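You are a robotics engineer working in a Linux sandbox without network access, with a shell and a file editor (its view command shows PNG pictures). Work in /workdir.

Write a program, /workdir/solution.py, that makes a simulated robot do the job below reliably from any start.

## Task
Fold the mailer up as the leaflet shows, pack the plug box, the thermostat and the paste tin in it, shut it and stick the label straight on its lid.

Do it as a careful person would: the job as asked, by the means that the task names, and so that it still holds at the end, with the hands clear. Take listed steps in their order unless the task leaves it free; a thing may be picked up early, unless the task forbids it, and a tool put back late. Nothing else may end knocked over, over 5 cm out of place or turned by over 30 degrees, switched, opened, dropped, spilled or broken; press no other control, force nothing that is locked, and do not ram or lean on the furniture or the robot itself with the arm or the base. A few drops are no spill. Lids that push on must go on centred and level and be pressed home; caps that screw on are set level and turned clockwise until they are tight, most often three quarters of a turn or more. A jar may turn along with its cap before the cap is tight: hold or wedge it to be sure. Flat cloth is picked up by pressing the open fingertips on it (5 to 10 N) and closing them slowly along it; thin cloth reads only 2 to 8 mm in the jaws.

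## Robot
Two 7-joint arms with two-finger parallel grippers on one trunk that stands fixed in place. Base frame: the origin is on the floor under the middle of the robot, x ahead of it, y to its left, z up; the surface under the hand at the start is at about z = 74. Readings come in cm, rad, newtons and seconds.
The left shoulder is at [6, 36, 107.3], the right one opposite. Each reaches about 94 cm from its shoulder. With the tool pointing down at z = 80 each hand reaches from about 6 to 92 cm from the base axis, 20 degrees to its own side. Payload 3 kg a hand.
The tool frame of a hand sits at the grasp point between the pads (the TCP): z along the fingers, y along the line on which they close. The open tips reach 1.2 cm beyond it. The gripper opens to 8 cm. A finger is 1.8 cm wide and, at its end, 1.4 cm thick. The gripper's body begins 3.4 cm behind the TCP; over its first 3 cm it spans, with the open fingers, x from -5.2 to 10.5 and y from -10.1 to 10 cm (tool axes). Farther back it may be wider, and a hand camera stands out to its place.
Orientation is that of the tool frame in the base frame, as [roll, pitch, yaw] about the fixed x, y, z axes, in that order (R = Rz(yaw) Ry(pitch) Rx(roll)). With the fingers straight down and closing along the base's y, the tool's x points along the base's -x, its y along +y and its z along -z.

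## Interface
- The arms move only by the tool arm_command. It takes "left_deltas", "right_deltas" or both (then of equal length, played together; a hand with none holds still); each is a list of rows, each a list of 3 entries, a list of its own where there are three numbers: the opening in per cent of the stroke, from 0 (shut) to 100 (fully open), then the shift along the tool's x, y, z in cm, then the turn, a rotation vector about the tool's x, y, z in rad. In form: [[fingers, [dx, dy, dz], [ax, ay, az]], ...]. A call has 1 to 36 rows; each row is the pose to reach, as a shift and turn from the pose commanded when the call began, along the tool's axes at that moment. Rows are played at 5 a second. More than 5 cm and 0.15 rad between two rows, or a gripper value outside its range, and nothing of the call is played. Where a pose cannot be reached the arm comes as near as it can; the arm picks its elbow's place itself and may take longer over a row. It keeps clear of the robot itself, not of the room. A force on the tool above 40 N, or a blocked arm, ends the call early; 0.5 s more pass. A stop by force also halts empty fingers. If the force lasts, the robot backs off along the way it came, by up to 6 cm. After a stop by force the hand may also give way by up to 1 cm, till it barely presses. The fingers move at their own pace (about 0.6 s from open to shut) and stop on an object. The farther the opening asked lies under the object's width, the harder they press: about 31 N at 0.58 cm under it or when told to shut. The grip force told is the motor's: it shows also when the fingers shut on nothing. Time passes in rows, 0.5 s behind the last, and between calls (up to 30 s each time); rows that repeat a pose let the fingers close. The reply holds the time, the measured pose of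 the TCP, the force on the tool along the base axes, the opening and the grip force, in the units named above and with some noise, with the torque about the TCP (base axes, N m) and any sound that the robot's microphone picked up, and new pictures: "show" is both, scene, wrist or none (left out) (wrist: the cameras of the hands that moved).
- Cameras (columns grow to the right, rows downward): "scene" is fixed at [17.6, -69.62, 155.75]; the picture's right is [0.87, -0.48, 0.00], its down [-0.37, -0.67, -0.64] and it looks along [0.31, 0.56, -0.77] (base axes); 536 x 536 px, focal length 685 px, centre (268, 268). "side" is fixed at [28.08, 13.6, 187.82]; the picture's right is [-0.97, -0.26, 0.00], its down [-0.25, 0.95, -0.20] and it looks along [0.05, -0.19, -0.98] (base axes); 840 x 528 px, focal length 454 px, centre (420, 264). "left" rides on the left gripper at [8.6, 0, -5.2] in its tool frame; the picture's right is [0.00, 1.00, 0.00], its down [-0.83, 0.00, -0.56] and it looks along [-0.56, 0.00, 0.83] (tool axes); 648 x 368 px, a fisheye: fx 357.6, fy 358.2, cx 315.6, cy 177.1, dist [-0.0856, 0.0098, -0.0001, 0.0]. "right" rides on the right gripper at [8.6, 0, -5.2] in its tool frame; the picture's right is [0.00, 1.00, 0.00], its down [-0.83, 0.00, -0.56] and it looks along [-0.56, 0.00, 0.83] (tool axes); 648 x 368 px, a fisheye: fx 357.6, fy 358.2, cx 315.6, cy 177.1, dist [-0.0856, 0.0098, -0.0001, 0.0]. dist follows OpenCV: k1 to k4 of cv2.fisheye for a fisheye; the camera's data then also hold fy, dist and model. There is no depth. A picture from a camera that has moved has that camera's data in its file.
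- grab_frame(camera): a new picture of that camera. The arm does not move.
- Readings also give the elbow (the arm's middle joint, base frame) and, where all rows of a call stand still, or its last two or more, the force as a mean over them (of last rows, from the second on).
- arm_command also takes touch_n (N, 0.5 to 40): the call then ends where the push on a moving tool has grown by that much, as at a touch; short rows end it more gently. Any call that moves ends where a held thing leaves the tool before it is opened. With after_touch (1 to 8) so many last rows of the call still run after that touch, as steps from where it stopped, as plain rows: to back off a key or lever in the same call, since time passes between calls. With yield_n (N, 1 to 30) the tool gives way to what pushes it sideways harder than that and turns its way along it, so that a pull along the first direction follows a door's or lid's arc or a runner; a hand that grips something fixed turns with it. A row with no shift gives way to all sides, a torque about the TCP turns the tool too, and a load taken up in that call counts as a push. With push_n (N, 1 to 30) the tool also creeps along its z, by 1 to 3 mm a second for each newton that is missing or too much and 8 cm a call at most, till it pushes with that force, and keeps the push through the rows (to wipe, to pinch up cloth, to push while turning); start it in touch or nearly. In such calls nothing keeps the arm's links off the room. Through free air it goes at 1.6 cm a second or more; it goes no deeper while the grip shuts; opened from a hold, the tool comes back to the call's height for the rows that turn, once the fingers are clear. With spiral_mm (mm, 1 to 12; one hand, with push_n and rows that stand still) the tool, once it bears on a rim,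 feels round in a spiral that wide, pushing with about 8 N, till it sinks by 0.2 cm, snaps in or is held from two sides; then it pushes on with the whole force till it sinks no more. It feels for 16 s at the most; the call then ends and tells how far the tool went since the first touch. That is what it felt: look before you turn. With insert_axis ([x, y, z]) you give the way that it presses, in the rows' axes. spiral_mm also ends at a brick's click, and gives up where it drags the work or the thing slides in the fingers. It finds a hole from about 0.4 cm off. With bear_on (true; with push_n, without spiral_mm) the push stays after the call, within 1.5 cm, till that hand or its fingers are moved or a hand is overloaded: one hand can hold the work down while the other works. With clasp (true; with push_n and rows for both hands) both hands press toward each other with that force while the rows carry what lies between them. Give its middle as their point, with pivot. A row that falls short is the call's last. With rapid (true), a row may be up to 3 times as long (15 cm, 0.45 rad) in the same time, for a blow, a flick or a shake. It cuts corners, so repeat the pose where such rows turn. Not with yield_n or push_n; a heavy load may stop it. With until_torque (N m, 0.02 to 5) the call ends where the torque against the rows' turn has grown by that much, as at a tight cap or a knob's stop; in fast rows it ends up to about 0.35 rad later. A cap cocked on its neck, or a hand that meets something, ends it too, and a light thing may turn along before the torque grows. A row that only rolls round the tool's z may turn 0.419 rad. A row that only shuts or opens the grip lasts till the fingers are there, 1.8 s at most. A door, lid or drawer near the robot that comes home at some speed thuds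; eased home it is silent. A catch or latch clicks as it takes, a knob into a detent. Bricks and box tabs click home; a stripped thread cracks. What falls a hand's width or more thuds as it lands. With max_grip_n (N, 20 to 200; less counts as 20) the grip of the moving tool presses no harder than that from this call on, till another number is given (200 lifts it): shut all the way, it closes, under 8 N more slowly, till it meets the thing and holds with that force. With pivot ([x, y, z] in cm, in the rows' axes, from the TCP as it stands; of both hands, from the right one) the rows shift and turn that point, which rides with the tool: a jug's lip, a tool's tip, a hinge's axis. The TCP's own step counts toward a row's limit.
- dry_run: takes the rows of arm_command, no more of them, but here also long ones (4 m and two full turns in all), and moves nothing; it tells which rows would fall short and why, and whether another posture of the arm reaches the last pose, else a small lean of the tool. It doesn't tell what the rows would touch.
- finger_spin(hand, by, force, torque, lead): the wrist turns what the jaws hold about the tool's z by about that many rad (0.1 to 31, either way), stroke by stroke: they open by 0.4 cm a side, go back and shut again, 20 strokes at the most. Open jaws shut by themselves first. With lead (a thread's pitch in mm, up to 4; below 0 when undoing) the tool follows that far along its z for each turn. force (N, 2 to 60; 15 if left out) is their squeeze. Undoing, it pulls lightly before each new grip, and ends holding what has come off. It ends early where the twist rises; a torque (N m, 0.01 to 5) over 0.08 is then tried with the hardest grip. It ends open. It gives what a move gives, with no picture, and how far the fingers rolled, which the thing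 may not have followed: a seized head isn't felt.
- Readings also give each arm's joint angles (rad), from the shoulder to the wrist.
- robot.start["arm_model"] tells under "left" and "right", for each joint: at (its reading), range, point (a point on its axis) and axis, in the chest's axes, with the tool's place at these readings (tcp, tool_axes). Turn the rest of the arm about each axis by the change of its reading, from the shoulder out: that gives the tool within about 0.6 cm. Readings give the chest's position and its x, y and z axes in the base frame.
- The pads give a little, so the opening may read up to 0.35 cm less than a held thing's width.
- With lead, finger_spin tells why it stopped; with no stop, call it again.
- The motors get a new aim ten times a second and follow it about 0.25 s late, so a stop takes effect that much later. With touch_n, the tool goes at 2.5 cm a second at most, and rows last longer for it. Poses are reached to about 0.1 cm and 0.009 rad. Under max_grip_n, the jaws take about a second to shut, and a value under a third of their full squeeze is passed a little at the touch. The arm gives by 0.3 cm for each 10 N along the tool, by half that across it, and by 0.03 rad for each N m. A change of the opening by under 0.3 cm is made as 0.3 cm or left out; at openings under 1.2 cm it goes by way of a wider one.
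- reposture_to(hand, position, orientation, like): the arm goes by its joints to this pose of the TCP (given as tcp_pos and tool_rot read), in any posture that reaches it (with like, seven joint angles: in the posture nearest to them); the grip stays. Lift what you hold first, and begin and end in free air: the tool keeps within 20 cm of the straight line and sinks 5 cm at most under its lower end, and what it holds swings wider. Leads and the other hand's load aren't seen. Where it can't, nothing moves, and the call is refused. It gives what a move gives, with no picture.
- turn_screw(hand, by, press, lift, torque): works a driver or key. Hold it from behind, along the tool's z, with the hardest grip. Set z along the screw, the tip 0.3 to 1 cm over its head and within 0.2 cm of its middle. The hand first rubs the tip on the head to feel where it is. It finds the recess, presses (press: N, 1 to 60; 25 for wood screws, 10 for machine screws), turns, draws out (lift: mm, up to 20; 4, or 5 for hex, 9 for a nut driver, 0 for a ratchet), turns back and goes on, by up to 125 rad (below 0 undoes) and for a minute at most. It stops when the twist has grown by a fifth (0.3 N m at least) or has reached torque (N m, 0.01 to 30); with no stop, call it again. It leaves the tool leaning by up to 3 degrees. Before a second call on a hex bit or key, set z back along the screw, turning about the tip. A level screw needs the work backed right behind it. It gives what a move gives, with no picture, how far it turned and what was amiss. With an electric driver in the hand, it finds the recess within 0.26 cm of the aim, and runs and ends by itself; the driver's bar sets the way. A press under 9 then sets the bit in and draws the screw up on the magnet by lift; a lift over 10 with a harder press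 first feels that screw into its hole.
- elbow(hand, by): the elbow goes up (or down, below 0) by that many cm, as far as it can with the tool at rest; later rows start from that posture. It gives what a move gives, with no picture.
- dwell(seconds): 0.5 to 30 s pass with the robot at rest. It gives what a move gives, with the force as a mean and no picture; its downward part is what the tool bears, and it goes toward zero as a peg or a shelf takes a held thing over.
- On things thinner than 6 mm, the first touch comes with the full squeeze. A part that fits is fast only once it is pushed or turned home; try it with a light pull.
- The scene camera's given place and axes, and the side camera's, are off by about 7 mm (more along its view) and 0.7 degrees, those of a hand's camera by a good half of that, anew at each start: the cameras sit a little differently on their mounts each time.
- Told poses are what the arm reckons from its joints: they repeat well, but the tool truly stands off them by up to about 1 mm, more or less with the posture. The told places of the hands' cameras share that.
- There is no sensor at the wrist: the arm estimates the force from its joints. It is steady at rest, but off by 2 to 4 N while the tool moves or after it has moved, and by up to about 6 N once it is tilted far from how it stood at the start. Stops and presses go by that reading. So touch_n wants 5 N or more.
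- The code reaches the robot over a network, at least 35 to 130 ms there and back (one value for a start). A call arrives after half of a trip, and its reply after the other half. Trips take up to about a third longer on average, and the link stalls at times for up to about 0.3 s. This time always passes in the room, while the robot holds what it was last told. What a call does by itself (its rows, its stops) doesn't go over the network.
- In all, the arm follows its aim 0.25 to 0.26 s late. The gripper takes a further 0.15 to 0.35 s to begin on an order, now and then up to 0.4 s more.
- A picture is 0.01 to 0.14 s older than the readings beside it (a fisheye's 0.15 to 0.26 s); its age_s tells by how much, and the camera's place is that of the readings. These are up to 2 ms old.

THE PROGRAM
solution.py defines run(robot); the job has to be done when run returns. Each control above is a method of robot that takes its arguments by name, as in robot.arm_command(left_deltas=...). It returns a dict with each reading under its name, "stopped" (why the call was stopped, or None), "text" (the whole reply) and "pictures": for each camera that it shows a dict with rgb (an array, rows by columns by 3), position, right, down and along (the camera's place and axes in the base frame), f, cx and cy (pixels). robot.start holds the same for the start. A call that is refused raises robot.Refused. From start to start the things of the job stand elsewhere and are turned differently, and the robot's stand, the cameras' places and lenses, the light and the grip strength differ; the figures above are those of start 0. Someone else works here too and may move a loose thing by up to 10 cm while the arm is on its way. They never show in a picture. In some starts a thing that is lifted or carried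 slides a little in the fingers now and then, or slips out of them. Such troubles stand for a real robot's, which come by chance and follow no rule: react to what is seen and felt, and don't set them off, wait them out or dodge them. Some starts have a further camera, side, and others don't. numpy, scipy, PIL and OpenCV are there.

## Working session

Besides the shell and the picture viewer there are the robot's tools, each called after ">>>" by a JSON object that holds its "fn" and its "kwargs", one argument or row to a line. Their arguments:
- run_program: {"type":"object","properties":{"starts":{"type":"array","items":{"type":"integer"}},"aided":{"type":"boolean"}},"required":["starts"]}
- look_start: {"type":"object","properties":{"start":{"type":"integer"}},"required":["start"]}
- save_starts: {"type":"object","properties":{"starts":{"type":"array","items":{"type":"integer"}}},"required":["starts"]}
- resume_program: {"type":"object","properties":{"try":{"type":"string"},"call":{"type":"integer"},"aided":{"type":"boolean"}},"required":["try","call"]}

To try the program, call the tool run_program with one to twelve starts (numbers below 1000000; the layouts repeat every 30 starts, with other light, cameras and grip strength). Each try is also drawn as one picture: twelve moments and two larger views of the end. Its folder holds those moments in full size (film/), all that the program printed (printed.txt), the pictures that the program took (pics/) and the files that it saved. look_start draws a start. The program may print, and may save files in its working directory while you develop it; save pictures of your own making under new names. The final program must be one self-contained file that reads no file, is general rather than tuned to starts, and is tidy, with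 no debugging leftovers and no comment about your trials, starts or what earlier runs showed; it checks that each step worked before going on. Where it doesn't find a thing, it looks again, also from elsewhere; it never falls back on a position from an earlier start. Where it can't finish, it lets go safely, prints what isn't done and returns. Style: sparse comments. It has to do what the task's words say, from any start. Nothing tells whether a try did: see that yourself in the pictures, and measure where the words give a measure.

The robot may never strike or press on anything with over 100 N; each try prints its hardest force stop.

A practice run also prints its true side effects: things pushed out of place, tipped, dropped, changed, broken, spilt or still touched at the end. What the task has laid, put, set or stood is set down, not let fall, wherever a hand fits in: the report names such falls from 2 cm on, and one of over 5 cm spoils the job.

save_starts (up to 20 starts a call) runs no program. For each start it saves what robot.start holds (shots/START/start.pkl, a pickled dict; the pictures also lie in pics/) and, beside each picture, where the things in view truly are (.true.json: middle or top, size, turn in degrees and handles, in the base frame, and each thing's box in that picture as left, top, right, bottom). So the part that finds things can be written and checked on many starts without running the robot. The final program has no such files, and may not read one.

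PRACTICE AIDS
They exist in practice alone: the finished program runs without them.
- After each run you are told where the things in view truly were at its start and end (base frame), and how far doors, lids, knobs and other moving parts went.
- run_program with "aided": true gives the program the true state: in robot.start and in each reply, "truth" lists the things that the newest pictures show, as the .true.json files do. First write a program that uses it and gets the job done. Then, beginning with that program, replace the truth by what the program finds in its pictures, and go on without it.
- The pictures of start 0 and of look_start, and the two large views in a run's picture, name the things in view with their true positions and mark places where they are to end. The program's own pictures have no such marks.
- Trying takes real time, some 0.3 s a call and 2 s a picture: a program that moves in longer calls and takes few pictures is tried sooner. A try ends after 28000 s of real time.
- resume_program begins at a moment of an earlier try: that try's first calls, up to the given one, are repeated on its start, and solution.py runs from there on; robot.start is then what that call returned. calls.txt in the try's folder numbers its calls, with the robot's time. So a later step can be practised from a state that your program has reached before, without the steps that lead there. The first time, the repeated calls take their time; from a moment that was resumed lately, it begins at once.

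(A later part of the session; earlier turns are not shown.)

```bash
cd /workdir; ls; wc -l src/* dev/*; cat mk
```

```text
dev
log.pkl
mk
pics
runs
shots
solution.py
src
start0
  265 src/a_core.py
  172 src/b_rig.py
  168 src/d_job.py
   64 dev/aid.py
   99 dev/base.py
   61 dev/chk.py
   17 dev/e1.py
   32 dev/e2.py
   23 dev/e3.py
   29 dev/e4.py
   41 dev/e5.py
   33 dev/e6.py
   32 dev/e7.py
   35 dev/e8.py
   41 dev/e9.py
   41 dev/f1.py
   27 dev/f2.py
   25 dev/f3.py
   22 dev/f4.py
   17 dev/f5.py
   23 dev/g1.py
   12 dev/g2.py
    4 dev/g3.py
   13 dev/g4.py
   18 dev/g5.py
   21 dev/g6.py
   26 dev/geo.py
   24 dev/layouts.py
   42 dev/mock.py
   12 dev/s1.py
   10 dev/s2.py
   18 dev/s3.py
    5 dev/s4.py
   64 dev/srch.py
    5 dev/t1.py
   14 dev/t2.py
   16 dev/t3.py
 1571 total
#!/bin/bash
# mk part [mock args]: builds solution.py from src + dev/aid.py + dev/part.py
cd /workdir; p=$1; shift; cat src/[a-y]_*.py dev/aid.py dev/$p.py > solution.py; [ $# -gt 0 ] && python dev/mock.py "$@" | grep -i mock; true
```

```bash
cd /workdir; cat src/a_core.py src/b_rig.py
```

```text
"""Folds a roll-end mailer, packs it, shuts it and labels it. Lengths in cm, fold angles in degrees."""
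import re

import cv2
import numpy as np
from scipy.optimize import least_squares
from scipy.spatial.transform import Rotation

TABLE = 74.0
TIP = 1.22
HANDS = ('left', 'right')
OTHER = {'left': 'right', 'right': 'left'}
SIDE = {'left': -1, 'right': 1}
EX, EY, EZ = np.eye(3)


class Failed(Exception):
    pass


# ---------------------------------------------------------------- geometry

def vec(*a):
    return np.array(a, float)


def unit(v):
    return np.asarray(v, float) / np.linalg.norm(v)


def sin(deg):
    return np.sin(np.radians(deg))


def cos(deg):
    return np.cos(np.radians(deg))


def wrap(deg, period=360):
    return (deg + period / 2) % period - period / 2


def span(a, b, step):
    return np.linspace(a, b, max(1, int(np.ceil(abs(b - a) / step))) + 1)


def rotvec(T):
    return Rotation.from_matrix(T[:3, :3]).as_rotvec()


def shift(*p):
    T = np.eye(4)
    T[:3, 3] = np.hstack(p)
    return T


def turn(axis, deg, about=(0, 0, 0)):
    T = np.eye(4)
    T[:3, :3] = cv2.Rodrigues(unit(axis) * np.radians(deg))[0]
    T[:3, 3] = about - T[:3, :3] @ about
    return T


def inv(T):
    out = np.eye(4)
    out[:3, :3] = T[:3, :3].T
    out[:3, 3] = -T[:3, :3].T @ T[:3, 3]
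    return out


def apply(T, points):
    return np.asarray(points, float) @ T[:3, :3].T + T[:3, 3]


def on_table(x, y, yaw):
    return shift(x, y, TABLE) @ turn(EZ, yaw)


def yaw_of(T):
    return np.degrees(np.arctan2(T[1, 0], T[0, 0]))


def tool(point, z, x, at=(0, 0, 0)):
    """The tool pose with these z and x axes that puts its own point `at` on `point`."""
    z = unit(z)
    x = unit(x - z * np.dot(x, z))
    T = np.eye(4)
    T[:3, :3] = np.column_stack([x, np.cross(z, x), z])
    T[:3, 3] = point - T[:3, :3] @ at
    return T


def between(A, B, step=4.0, angle=8.0):
    """Poses on the straight way from A (left out) to B."""
    r, d = rotvec(inv(A) @ B), B[:3, 3] - A[:3, 3]
    n = max(1, int(np.ceil(max(np.linalg.norm(d) / step, np.degrees(np.linalg.norm(r)) / angle) - 1e-6)))
    out = []
    for k in range(1, n + 1):
        T = shift(d * k / n) @ A
        T[:3, :3] = A[:3, :3] @ cv2.Rodrigues(r * k / n)[0]
        out.append(T)
    return out


def mirrored(T, s):
    """A tool pose for the mailer's right side (s = 1) or its mirror image on the left (s = -1)."""
    return np.diag([s, 1, 1, 1.0]) @ T @ np.diag([1, s, 1, 1.0])


# ---------------------------------------------------------------- the mailer
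# Its frame: origin on the table under the floor's middle, x along the walls with the ears, y toward the lid.

CARD = 0.3
HALF_X, HALF_Y, WALL, LID, TUCK = 9.33, 6.15, 6.5, 11.98, 5.87


def _panels():
    def both(half):
        return half + [(-x, y) for x, y in half[::-1]]

    ear = [(9, 6.5), (14.7, 6.5), (14.7, 10.9), (12, 12.35), (9, 12.4)]
    wing = [(8.22, 12.95), (10.3, 13.35), (12.2, 14.6), (13.5, 16.4), (13.9, 18.3), (13.9, 22), (8.22, 23.9)]
    table = {
        'floor': (None, (0, 0), EX, both([(HALF_X, -HALF_Y), (HALF_X, HALF_Y)])),
        'front': ('floor', (0, -HALF_Y), -EX, both([(9, -12.65), (9, -HALF_Y)])),
        'back': ('floor', (0, HALF_Y), EX, both([(9, HALF_Y), (9, 12.65)])),
        'lid': ('back', (0, 12.65), EX, both([(8.22, 12.65), (8.22, 24.63)])),
        'tuck': ('lid', (0, 24.63), EX, both([(7.8, 24.63), (7.8, 28.3), (7.2, 29.8), (5.7, 30.5)])),
    }
    for side, s in SIDE.items():
        for name, parent, x, outline in (
                ('front ear', 'front', 9, [(x, -y) for x, y in ear]),
                ('back ear', 'back', 9, ear),
                ('wing', 'lid', 8.22, wing),
                ('outer', 'floor', HALF_X, [(HALF_X, -6.15), (15.83, -6.15), (15.83, 6.15), (HALF_X, 6.15)]),
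                ('top', side + ' outer', 15.83, [(15.83, -6.15), (16.52, -6.15), (16.52, 6.15), (15.83, 6.15)]),
                ('inner', side + ' top', 16.52, [(16.52, -5.8), (22.9, -5.8), (22.9, 5.8), (16.52, 5.8)])):
            table[f'{side} {name}'] = (parent, (s * x, 0), -s * EY, [(s * x, y) for x, y in outline])
    return {name: (parent, vec(*hinge, CARD / 2), axis, np.array([(x, y, CARD / 2) for x, y in outline]))
            for name, (parent, hinge, axis, outline) in table.items()}


PANELS = _panels()


def panel_frames(folds):
    """For each panel the motion that takes it from the flat blank to its folded place."""
    frames = {None: np.eye(4)}
    for name, (parent, hinge, axis, _) in PANELS.items():
        frames[name] = frames[parent] @ turn(axis, folds.get(name, 0), hinge)
    del frames[None]
    return frames


# ---------------------------------------------------------------- the arms

class Arm:
    """Kinematics of one arm, to tell beforehand which ways it can go."""

    def __init__(self, start, hand):
        model = start['arm_model'][hand]
        chest = shift(start['chest position'])
        chest[:3, :3] = np.array(start['chest axes']).T
        self.q0 = np.array(model['at'])
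        self.low, self.high = np.array(model['range']).T
        self.points = apply(chest, model['point'])
        self.axes = np.array(model['axis']) @ chest[:3, :3].T
        self.tool0 = chest @ shift(model['tcp'])
        self.tool0[:3, :3] = chest[:3, :3] @ np.array(model['tool_axes']).T
        self.inward = SIDE[hand] * np.sign(self.axes[5, 1])

    def forward(self, q):
        T, points, axes = np.eye(4), np.empty((7, 3)), np.empty((7, 3))
        for i in range(7):
            points[i], axes[i] = apply(T, self.points[i]), T[:3, :3] @ self.axes[i]
            T = T @ turn(self.axes[i], np.degrees(q[i] - self.q0[i]), self.points[i])
        return T @ self.tool0, points, axes

    def solve(self, goal, q):
        """Joint angles near q that reach the goal, or None."""
        low, high = self.low + 0.04, self.high - 0.04
        for _ in range(25):
            T, points, axes = self.forward(q)
            error = np.r_[(goal[:3, 3] - T[:3, 3]) / 30, rotvec(goal @ inv(T))]
            if np.abs(error).max() < 0.002:
                return q
            J = np.vstack([np.cross(axes, T[:3, 3] - points).T / 30, axes.T])
            free = np.ones(7)
            for _ in range(2):
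                Jf = J * free
                step = Jf.T @ np.linalg.solve(Jf @ Jf.T + 1e-3 * np.eye(6), error)
                free = free * ~((q + step < low) | (q + step > high))
            q = np.clip(q + step * min(1, 0.3 / (np.abs(step).max() + 1e-9)), low, high)
        return None

    def follow(self, poses, q):
        """Joint angles along a dense way, or None."""
        out = []
        for T in poses:
            q = self.solve(T, q)
            if q is None:
                return None
            out.append(q)
        return out

    def balls(self, q):
        """Spheres (x, y, z, r) round the arm, from the elbow to the flange."""
        T, points, axes = self.forward(q)
        elbow, wrist, cover = points[3], points[4], axes[5] * self.inward
        ahead = unit(np.sign(axes[4] @ (wrist - elbow)) * axes[4])
        out = [(*elbow, 8.5), (*(elbow + points[1]) / 2, 8)]
        out += [(*(wrist - ahead * d), 6.2) for d in (0, 20, 26, 32, 38)]
        out += [(*(wrist - ahead * d + cover * c), 5) for d, c in ((0, 7.5), (7, 8), (14, 6.5), (20, 4))]
        out += [(*apply(T, (0, 0, -d)), 5) for d in (13, 17, 21, 25)]
        return np.array(out)


def hand_boxes(opening):
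    """Boxes (low corner, high corner) round the gripper in its tool frame; the fingers come first."""
    g = opening / 25
    fingers = [((-0.9, g, -0.55), (0.9, g + 1.45, TIP)), ((-1.05, g, -1.5), (1.05, g + 2.05, -0.55)),
               ((-1.05, g, -3.4), (1.05, g + 2.65, -1.5))]
    fingers += [((a[0], -b[1], a[2]), (b[0], -a[1], b[2])) for a, b in fingers]
    return np.array(fingers + [((-2, -10.2, -5), (2, 10.2, -3.4)), ((-3.1, -10.2, -10.4), (3.1, 10.2, -5)),
                               ((-5.2, -1.5, -9), (-2, 1.5, -5.3)), ((7, -1.4, -7.6), (10.5, 1.4, -4)),
                               ((3, -0.7, -9.6), (7.5, 0.7, -6.6))])


def box_points(boxes, gap):
    out = []
    for low, high in boxes:
        grid = np.stack(np.meshgrid(*[span(a, b, gap) for a, b in zip(low, high)]), -1).reshape(-1, 3)
        out.append(grid[((grid == low) | (grid == high)).any(1)])
    return np.vstack(out)


def box_distance(points, boxes):
    """Signed distance of each point from the nearest box."""
    d = np.maximum(boxes[:, 0] - points[:, None], points[:, None] - boxes[:, 1])
    return (np.linalg.norm(np.maximum(d, 0), axis=2) + np.minimum(d.max(2), 0)).min(1)


def leaning(azimuth, lean, spin):
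    """The tool's turn when it leans toward that azimuth; at spin 0 its camera is on top."""
    d = vec(cos(azimuth), sin(azimuth), 0)
    return tool(vec(0, 0, 0), -d * sin(lean) - EZ * cos(lean), -d * cos(lean) + EZ * sin(lean)) @ turn(EZ, spin)


def outer_face(name, gap=0.25):
    outline = PANELS[name][3][:, :2].astype(np.float32)
    grid = np.stack(np.meshgrid(*map(span, outline.min(0), outline.max(0), (gap, gap))), -1).reshape(-1, 2)
    return np.array([(x, y, 0) for x, y in grid if cv2.pointPolygonTest(outline, (float(x), float(y)), True) > -0.01])


FACES = {name: outer_face(name) for name in PANELS}


def against(R, name, point, folds):
    """The tool, turned by R, with its shut fingers just touching a panel's outer face, their tip over that point."""
    F = panel_frames(folds)[name]
    face, fingers = apply(F, FACES[name]), hand_boxes(0)[:6]
    T = shift(apply(F, (*point, -7))) @ R @ shift(0, 0, -TIP)
    for _ in range(16):
        T = shift(F[:3, 2] * box_distance(apply(inv(T), face), fingers).min()) @ T
    return T


# ---------------------------------------------------------------- moving

class Stopped(Failed):
    pass


def upright(T):
    """The nearest pose with the fingers straight down."""
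    axis = np.cross(T[:3, 2], -EZ)
    if np.linalg.norm(axis) < 1e-4:
        return T.copy()
    return turn(axis, np.degrees(np.arccos(np.clip(-T[2, 2], -1, 1))), T[:3, 3]) @ T


def raised(T, z):
    return shift(0, 0, max(0, z - T[2, 3])) @ T


def back_off(T, d):
    return T @ shift(0, 0, -d)


def dense(start, poses, step=4.0, angle=7.5):
    out = [start]
    for T in poses:
        out += between(out[-1], T, step, angle)
    return out[1:]


class Rig:
    """The robot with absolute poses (4 x 4, base frame) in place of its relative rows."""

    def __init__(self, robot):
        self.robot, self.reply = robot, robot.start
        self.arms = {h: Arm(robot.start, h) for h in HANDS}
        self.aim = {h: self.pose(h) for h in HANDS}
        self.strained = set()
        self.opening = {h: 100.0 if self.width(h) > 7.5 else 12.5 * self.width(h) for h in HANDS}

    def pose(self, hand):
        T = shift(self.reply[hand + '_tcp_pos'])
        T[:3, :3] = Rotation.from_euler('xyz', self.reply[hand + '_tool_rot']).as_matrix()
        return T

    def joints(self, hand):
        return np.array(self.reply[hand + '_joint angles'])

    def width(self, hand):
        return self.reply[hand + '_grip_width']

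    def force(self, hand):
        return np.array(self.reply[hand + '_wrist_force'])

    def picture(self, camera):
        return self.robot.grab_frame(camera=camera)['pictures'][camera]

    def wait(self, seconds):
        self.reply = self.robot.dwell(seconds=seconds)

    def play(self, rows, **options):
        """Plays rows (pose, opening) of one hand or both, in as few calls as may be."""
        count = max(map(len, rows.values()))
        rows = {h: r + r[-1:] * (count - len(r)) for h, r in rows.items()}
        done = 0
        while done < count:
            local = {h: [(inv(self.aim[h]) @ T, g) for T, g in r[done:done + 36]] for h, r in rows.items()}
            n = min(next((i for i, (D, _) in enumerate(r) if i and np.trace(D) < 1.8), len(r)) for r in local.values())
            deltas = {h + '_deltas': [[float(g), D[:3, 3].tolist(), rotvec(D).tolist()] for D, g in r[:n]]
                      for h, r in local.items()}
            self.reply = self.robot.arm_command(**deltas, **options)
            relaxed = re.search(r'row (\d+) \((\w+) hand\): the held thing left', self.reply['stopped'] or '')
            if relaxed and self.width(relaxed[2]) > CARD / 2:
                done += min(n, max(1, int(relaxed[1]) - 1))
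                self.aim = {h: self.pose(h) for h in HANDS}
                rows = {h: self.rows(h, r[min(done, count - 1):]) for h, r in rows.items()}
                return self.play(rows, **options)
            done += n
            for h, r in rows.items():
                self.aim[h], self.opening[h] = r[done - 1]
            short = next((line for line in self.reply['text'].splitlines() if 'short' in line), None)
            if 'push_n' in options:
                self.strained |= set(rows)
            if self.reply['stopped'] or short or 'push_n' in options:
                for h in HANDS if self.reply['stopped'] else rows:
                    self.aim[h] = self.pose(h)
            if self.reply['stopped'] or short:
                raise Stopped(self.reply['stopped'] or short)

    def rows(self, hand, way, step=4.0, angle=7.5):
        """A way is a list of poses or of (pose, opening); the opening changes evenly toward each."""
        out = [(self.aim[hand], self.opening[hand])]
        for goal in way:
            T0, g0 = out[-1]
            T, g = goal if isinstance(goal, tuple) else (goal, g0)
            poses = between(T0, T, step, angle)
            out += [(P, g0 + (g - g0) * (k + 1) / len(poses)) for k, P in enumerate(poses)]
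        return out[1:]

    def go(self, hand, way, step=4.0, angle=7.5, **options):
        self.play({hand: self.rows(hand, way, step, angle)}, **options)

    def touch(self, hand, way, step, force=5):
        """Goes along the way till the hand meets something, and tells whether it did."""
        try:
            self.go(hand, way, step, touch_n=force)
        except Stopped as stop:
            if 'changed by' not in str(stop):
                raise
            return True
        return False

    def push(self, hand, way, force, direction, step=4.0, **options):
        self.go(hand, way, step, push_n=force, insert_axis=(direction @ self.aim[hand][:3, :3]).tolist(), **options)

    def insist(self, action):
        """Repeats a move that a brief jolt has stopped."""
        for _ in range(3):
            try:
                return action()
            except Stopped:
                pass
        return action()

    def grip(self, hand, opening, **options):
        self.play({hand: [(self.aim[hand], opening)] * 3}, **options)

    def settle(self, hand, T, tolerance=0.03):
        """Takes out what the arm's own control leaves of the way to a pose."""
        for _ in range(4):
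            error = T[:3, 3] - self.pose(hand)[:3, 3]
            if np.abs(error).max() < tolerance:
                return
            self.go(hand, [shift(np.clip(0.9 * error, -0.3, 0.3)) @ self.aim[hand]], step=0.15)

    def bear(self, hand, force):
        """Presses straight down, and keeps pressing while the other hand works."""
        self.insist(lambda: self.push(hand, [self.aim[hand]] * 10, force, -EZ, bear_on=True))

    def relax(self, hand):
        """Lifts a hand that has pressed: only in free air does its reading tell where the robot is aiming it."""
        if hand in self.strained:
            self.go(hand, [shift(0, 0, 3) @ self.aim[hand]], step=1)
            self.aim[hand] = self.pose(hand)
            self.strained.remove(hand)

    def route(self, hand, way, height, start=None):
        """A way over `height` to the first pose from which the arm can go on through the rest, and its joints."""
        T0, q0 = start or (self.aim[hand], self.joints(hand))
        A, B = upright(raised(T0, height)), upright(raised(way[0], height))
        near = wrap(yaw_of(B) - yaw_of(A))
        for swing in (near, near - 360 * np.sign(near)):
            over = [shift(t * (B[:3, 3] - A[:3, 3])) @ turn(EZ, t * swing, A[:3, 3]) @ A for t in span(0, 1, 0.25)]
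            lead = [raised(T0, min(height, T0[2, 3] + 8))] + over + [raised(way[0], min(height, way[0][2, 3] + 8)), way[0]]
            joints = self.arms[hand].follow(dense(T0, lead + list(way[1:]), 8, 15), q0)
            if joints is not None:
                return lead, joints
        return None

    def travel(self, hand, way, height, opening=None):
        """Goes to the first pose of a way, in a posture that suits the rest of it."""
        self.relax(hand)
        found = self.route(hand, way, height)
        if found is None:
            raise Failed(f'the {hand} arm cannot reach there')
        lead = found[0]
        self.go(hand, lead[:1] + [(T, self.opening[hand] if opening is None else opening) for T in lead[1:]], step=4.8)

    def rest(self, hand):
        """Takes a hand up and out of the other's way."""
        self.travel(hand, [tool(vec(42, -42 * SIDE[hand], TABLE + 34), -EZ, -EX)], TABLE + 30)
```

```bash
cd /workdir; cat src/d_job.py dev/aid.py dev/g6.py
```

```text
# ---------------------------------------------------------------- the job

def pinch(x, flip=1, lean=0, depth=5.9):
    """The tool pose that holds the flat front wall by its edge, in the mailer's frame."""
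    T = tool(vec(x, -HALF_Y - depth, CARD / 2), EY, flip * EX)
    return turn(EZ, lean, T[:3, 3]) @ T


def front_at(angle):
    return turn(-EX, angle, PANELS['front'][1])


def lifter(x, y, z, lean, flip):
    """Shut fingers, the lower edge of their flat back at this point of a flap's frame."""
    T = tool(vec(x, y, z), vec(0, sin(lean), -cos(lean)), flip * EX)
    return T @ shift(0, -np.sign(T[1, 1]) * 1.3, -TIP)


def presser(x, y, azimuth):
    """Fingertips on the flat card, the hand leaning over toward its camera."""
    d = vec(cos(azimuth), sin(azimuth), 0)
    return tool(vec(x, y, CARD), -d * sin(20) - EZ * cos(20), d, at=(0.9, 0, TIP))


ITEMS = {'thermostat': (2.2, 5.1), 'paste tin': (1.8, 4.85), 'plug box': (1.7, 4.5)}


class Job:
    def __init__(self, robot):
        self.rig = Rig(robot)
        self.box = np.eye(4)
        self.folds = dict.fromkeys(PANELS, 0.0)

    def hold_down(self, hand, T, force, opening):
        rig = self.rig
        rig.travel(hand, [shift(0, 0, 5) @ T, T], 90, opening)
        rig.go(hand, [shift(0, 0, 0.6) @ T], step=1.5)
        rig.insist(lambda: rig.go(hand, [shift(0, 0, -0.15) @ T], step=0.08))
        rig.bear(hand, force)

    def raise_flap(self, hand, H, length, x, flip):
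        """Presses the fingers' back against a flap's edge and takes it up by friction.

        A first low lift leaves the edge off the table, so that the second one holds it higher on the fingers."""
        rig, ahead = self.rig, H[:3, 1]

        def at(y, z, lean=0):
            return H @ lifter(x, y, z, lean, flip)

        def tip():
            return apply(inv(H) @ rig.pose(hand) @ inv(lifter(0, 0, 0, 0, flip)), (0, 0, 0))[1:]

        def lift(edge, low, first, last, leaning):
            rig.go(hand, [at(edge - 0.6, low + 0.4)], step=0.5)
            rig.go(hand, [at(edge - 0.5, low)], step=0.05)
            if not rig.touch(hand, [at(edge + 0.7, low)], 0.05):
                return None
            rig.push(hand, [at(tip()[0], low - 0.12)], 8, ahead, step=0.04)
            edge, z = tip()
            way = [at(edge + length * (cos(first) - cos(a)), z + length * (sin(a) - sin(first)), leaning * (a - first))
                   for a in span(first, last, 3)[1:]]
            rig.push(hand, way + way[-1:] * 15, 8, ahead)
            self.note(last)
            return edge if (rig.pose(hand)[:3, 3] - way[-1][:3, 3]) @ ahead < 0.6 else None

        edge = -length
        for stage in ((0.02, 0, 27, 0), (0.25, 8, 47, 0.4)):
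            for _ in range(6):
                rig.insist(lambda: rig.go(hand, [at(edge - 0.8, tip()[1] + 0.3)], step=0.5))
                try:
                    found = lift(edge, *stage)
                except Stopped:
                    found = None
                    rig.bear(OTHER[hand], 25)
                if found is not None:
                    edge = found
                    break
            else:
                raise Failed('could not lift the edge of the blank')
        edge += length * cos(8)
        rig.go(hand, [at(edge - 3.5, 4.4, 17), at(edge - 2.0, 5.0, 18)], step=0.4)
        self.note('70')
        rig.wait(3)
        rig.go(hand, [at(edge - 3.5, 4.4, 17), at(-6.5, 4.6, 17), at(-7, 8, 17)], step=1)

    def pick(self, name, hand, height):
        """Takes an item from the table and returns the tool's pose in the item's frame."""
        rig = self.rig
        for _ in range(4):
            item = self.find_item(name)
            G = item @ tool(vec(0, 0, height), -EZ, -EX)
            rig.travel(hand, [back_off(G, 7), G], 90, 100)
            try:
                rig.go(hand, [G], step=0.5, touch_n=12)
                rig.grip(hand, 0)
            except Stopped:
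                pass
            if abs(rig.width(hand) - ITEMS[name][1]) < 0.3:
                return inv(item) @ G
            rig.grip(hand, 100)
            rig.go(hand, [back_off(G, 7)])
        raise Failed(f'could not take the {name}')

    def park(self, name, x, y):
        rig = self.rig
        grasp = self.pick(name, 'left', ITEMS[name][0])
        P = on_table(x, y, 0) @ shift(0, 0, 0.1) @ grasp
        rig.go('left', [back_off(rig.aim['left'], 8), back_off(P, 8), back_off(P, 1)])
        rig.go('left', [P], step=0.3)
        rig.grip('left', 100)
        rig.go('left', [back_off(P, 8)])

    def take_front(self, hand, x, angle=74):
        """Raises the front wall between the open fingers and pinches it, while the other hand holds the mailer."""
        rig = self.rig
        G = pinch(x, SIDE[hand])
        P = self.box @ front_at(angle) @ G
        first = min(self.folds['front'] - 8, angle)
        way = []
        for a in span(first, angle, 4):
            edge = apply(self.box @ front_at(a), (x, -HALF_Y - WALL, 0))
            way.append(tool(edge, P[:3, 2], P[:3, 0], at=(0, 2.4 * SIDE[hand], -0.6)))
        before = shift(-1.2 * self.box[:3, 1]) @ way[0]
        rig.travel(hand, [back_off(before, 5)] + way, 92, 60)
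        rig.go(hand, [before], step=1)
        rig.go(hand, way + [(P, 8)], step=0.4)
        rig.grip(hand, 0)
        if not 0.12 < rig.width(hand) < 0.5:
            raise Failed('the front wall is not in the fingers')
        self.holder, self.grasp, self.folds['front'] = hand, G, angle

    def bend_front(self, angle):
        self.rig.go(self.holder, [self.front_pose(a) for a in span(self.folds['front'], angle, 4)])
        self.folds['front'] = angle

    def front_pose(self, angle, box=None):
        return (self.box if box is None else box) @ front_at(angle) @ self.grasp

    def fold_back(self):
        """Tips the floor right over the back wall, which stays on the table, and brings it down again."""
        rig, hand, other = self.rig, self.holder, OTHER[self.holder]

        def tipped(first, last, down):
            way = []
            for tip in span(first, last, 4):
                wall = np.interp(tip, (0, 70, 100, 140), (85, 95, 103, 131))
                floor = shift(0, 0, -down * np.interp(tip, (60, 100), (0, 1))) @ self.box @ turn(-EX, tip, PANELS['back'][1])
                way.append(self.front_pose(wall - tip, floor))
            return way

        P = self.box @ tool(vec(11.8 * SIDE[other], 21, CARD), -EZ, EY, at=(0, 0, TIP))
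        self.hold_down(other, P, 15, 0)
        self.note('held', ['back'])
        for a, b in ((0, 30), (30, 60), (60, 90), (90, 105), (105, 120)):
            rig.go(hand, tipped(a, b, 0.3))
            self.note(b, ['back', 'front'])
        rig.go(other, [shift(0, 0, 1.5) @ P, shift(9 * SIDE[other] * self.box[:3, 0] + 3 * EZ) @ P], step=2)
        rig.rest(other)
        self.note('alone', ['back', 'front'])
        for a, b in ((120, 130), (130, 140)):
            rig.go(hand, tipped(a, b, 0.3))
            self.note(b, ['back', 'front'])
        rig.wait(6)
        for a, b in ((140, 110), (110, 70), (70, 0)):
            rig.go(hand, tipped(a, b, -0.5 if b else 0))
            self.note(b, ['back', 'front'])


# ---------------------------------------------------------------- dev aids
np.set_printoptions(suppress=True, precision=2, linewidth=200)
NAMES = {'front': 'front wall', 'back': 'back wall', 'lid': 'lid', 'tuck': 'tuck flap'}
for _s in HANDS:
    NAMES.update({f'{_s} {a}': f'{_s} {b}' for a, b in (('front ear', 'front ear'), ('back ear', 'back ear'), ('wing', 'lid wing'), ('outer', 'outer wall'), ('top', 'wall top'), ('inner', 'inner wall'))})
KNOWN = {}
def truth(rig, cams=('side',), need=()):
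    T = {}
    for c in list(cams) + ['scene', 'left', 'right']:
        if c not in cams and 'mailer' in T and all('mailer ' + NAMES.get(n, '') in T or n in T for n in need): break
        for t in rig.robot.grab_frame(camera=c)['truth']: T.setdefault(t['name'], t)
    return T
def true_box(T):
    m = T['mailer']; yaw = m['yaw']; v = 0
    for n in ('front', 'back', 'left outer', 'right outer'):
        t = T.get('mailer ' + NAMES[n])
        if t: v += complex(*t['axis'][:2]) / complex(*PANELS[n][2][:2])
    if v: yaw = np.degrees(np.angle(v))
    return on_table(*m['centre'][:2], yaw)
def true_folds(T):
    return {n: T['mailer ' + k]['now'] for n, k in NAMES.items() if 'mailer ' + k in T}
def report(rig, tag, need=(), cams=('side',), box=None):
    T = truth(rig, cams, need); B = true_box(T); f = true_folds(T); KNOWN.update(f)
    ab = lambda n: ''.join(w[0] for w in n.split()).upper() if ' ' in n else n
    s = '%s: box %s %.1f z%.2f t%s |' % (tag, B[:2, 3], yaw_of(B), T['mailer']['centre'][2] - 74.15, T['mailer']['tilt'])
    s += ' '.join('%s=%.0f' % (ab(n), a) for n, a in f.items() if abs(a) > 1.5 or n in need)
    for h in HANDS:
        p = apply(inv(B), rig.pose(h)[:3, 3])
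        if np.linalg.norm(p) < 33: s += ' | %s %s F%s w%.2f' % (h[0], p, np.round(rig.force(h) @ B[:3, :3]).astype(int), rig.width(h))
    print(s); return B
CAMERA = tool(vec(8.6, 0, -5.2), vec(-.56, 0, .83), EY)
def eye(at, target, down):
    a = unit(np.array(target, float) - at); return tool(np.array(at, float), a, np.cross(down, a)) @ inv(CAMERA)
class Aided(Job):
    def note(self, tag, need=('front',)): return report(self.rig, tag, need)
    def sync(self, tag='sync', need=()):
        self.box = report(self.rig, tag, need); self.folds.update(KNOWN); return self.box
def insist(f):
    for k in range(5):
        try: return f()
        except Stopped as e: print('insist', str(e)[:60])
def _find_item(self, name):
    t = truth(self.rig, ('side',), [name])[name]
    return on_table(*t['centre'][:2], wrap(t['yaw'], 180) if name == 'plug box' else 0)
Aided.find_item = _find_item
def _regain(self, hand, need=('front',)):
    B = self.sync('resume', need); self.holder = hand; self.grasp = inv(B @ front_at(self.folds['front'])) @ self.rig.pose(hand)
Aided.regain = _regain
import pickle, atexit
LOG = []; _play = Rig.play
def _logged(self, rows, **o):
    q0 = {h: self.joints(h) for h in rows}; T0 = dict(self.aim); _play(self, rows, **o)
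    for h in rows: LOG.append((h, T0[h], q0[h], [T for T, g in rows[h]], self.joints(h), self.joints(OTHER[h])))
    pickle.dump(LOG, open('log.pkl', 'wb'))
Rig.play = _logged
def sweep_way(J, name, point, keys, step=6):
    """keys: (angle, azimuth, lean, spin)"""
    K = np.array(keys, float); out = []
    for e in span(K[0, 0], K[-1, 0], step):
        R = leaning(*[np.interp(e, K[:, 0], K[:, i]) for i in (1, 2, 3)])
        out.append(J.box @ against(R, name, point, dict(J.folds, **{name: e})))
    return out

def roller(x, z, lean, opening, y=-.5):
    return tool(vec(x, y, z), vec(-sin(lean), 0, -cos(lean)), -EY, at=(0, opening / 25 + 1.45, TIP)), opening
def run(robot):
    J = Aided(robot); rig = J.rig; J.regain('left', ['front', 'back']); B = J.box
    n = 'right back ear'
    way = sweep_way(J, n, (13.4, 9.4), [(10, -5, 32, -188), (45, -30, 34, -160), (80, -45, 37, -140), (138, -45, 32, -108)])
    out = shift(5 * B[:3, 0] + 2 * EZ) @ way[0]
    rig.go('right', [shift(3 * B[:3, 0] + 4 * EZ) @ out, out]); rig.go('right', way[:1], step=1)
    for a, b in ((0, 9), (8, 15), (14, 99)):
        rig.go('right', way[a:b], step=.8); J.note('ear', [n, 'back'])
    rig.wait(5)
    rig.go('right', way[::-1][:7], step=1.5); rig.go('right', [shift(5 * B[:3, 0]) @ rig.aim['right'], shift(12 * B[:3, 0] + 3 * EZ) @ rig.aim['right']]); B = J.sync('free', [n, 'back'])
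    W = lambda *a: (B @ roller(*a)[0], a[3]); N = ['right outer', 'right top', 'right inner', n, 'back']
    P0 = rig.aim['left']; rolled = lambda a: B @ turn(-EY, a, (-HALF_X, 0, 0)) @ inv(B) @ P0
    rig.go('right', [W(26, 9, 40, 0), W(26, 4.5, 40, 0)])
    rig.go('left', [rolled(a) for a in span(0, 12, 2)]); J.note('rolled', N)
    rig.go('right', [W(21, 4.5, 40, 0)], step=.6)
    rig.play({'left': [(rolled(a), 0) for a in span(12, 0, 1.5)], 'right': [W(x, 4.5, 40, 0) for x in np.linspace(21, 20.5, 9)]}); J.note('under', N)
    for part in ([(18.6, 7.5, 37, 0), (16.8, 9.1, 34, 0)], [(14.5, 10.2, 31, 0), (12.2, 10.8, 28, 0)], [(9.5, 10.7, 25, 20), (7.2, 10, 20, 40)], [(5.3, 8.6, 15, 55)], [(4.4, 7, 10, 60)], [(4.3, 5, 5, 60)], [(4.4, 2.8, 0, 60)]):
        rig.go('right', [W(*p) for p in part], step=.5); J.note(part[-1][:2], N)
```

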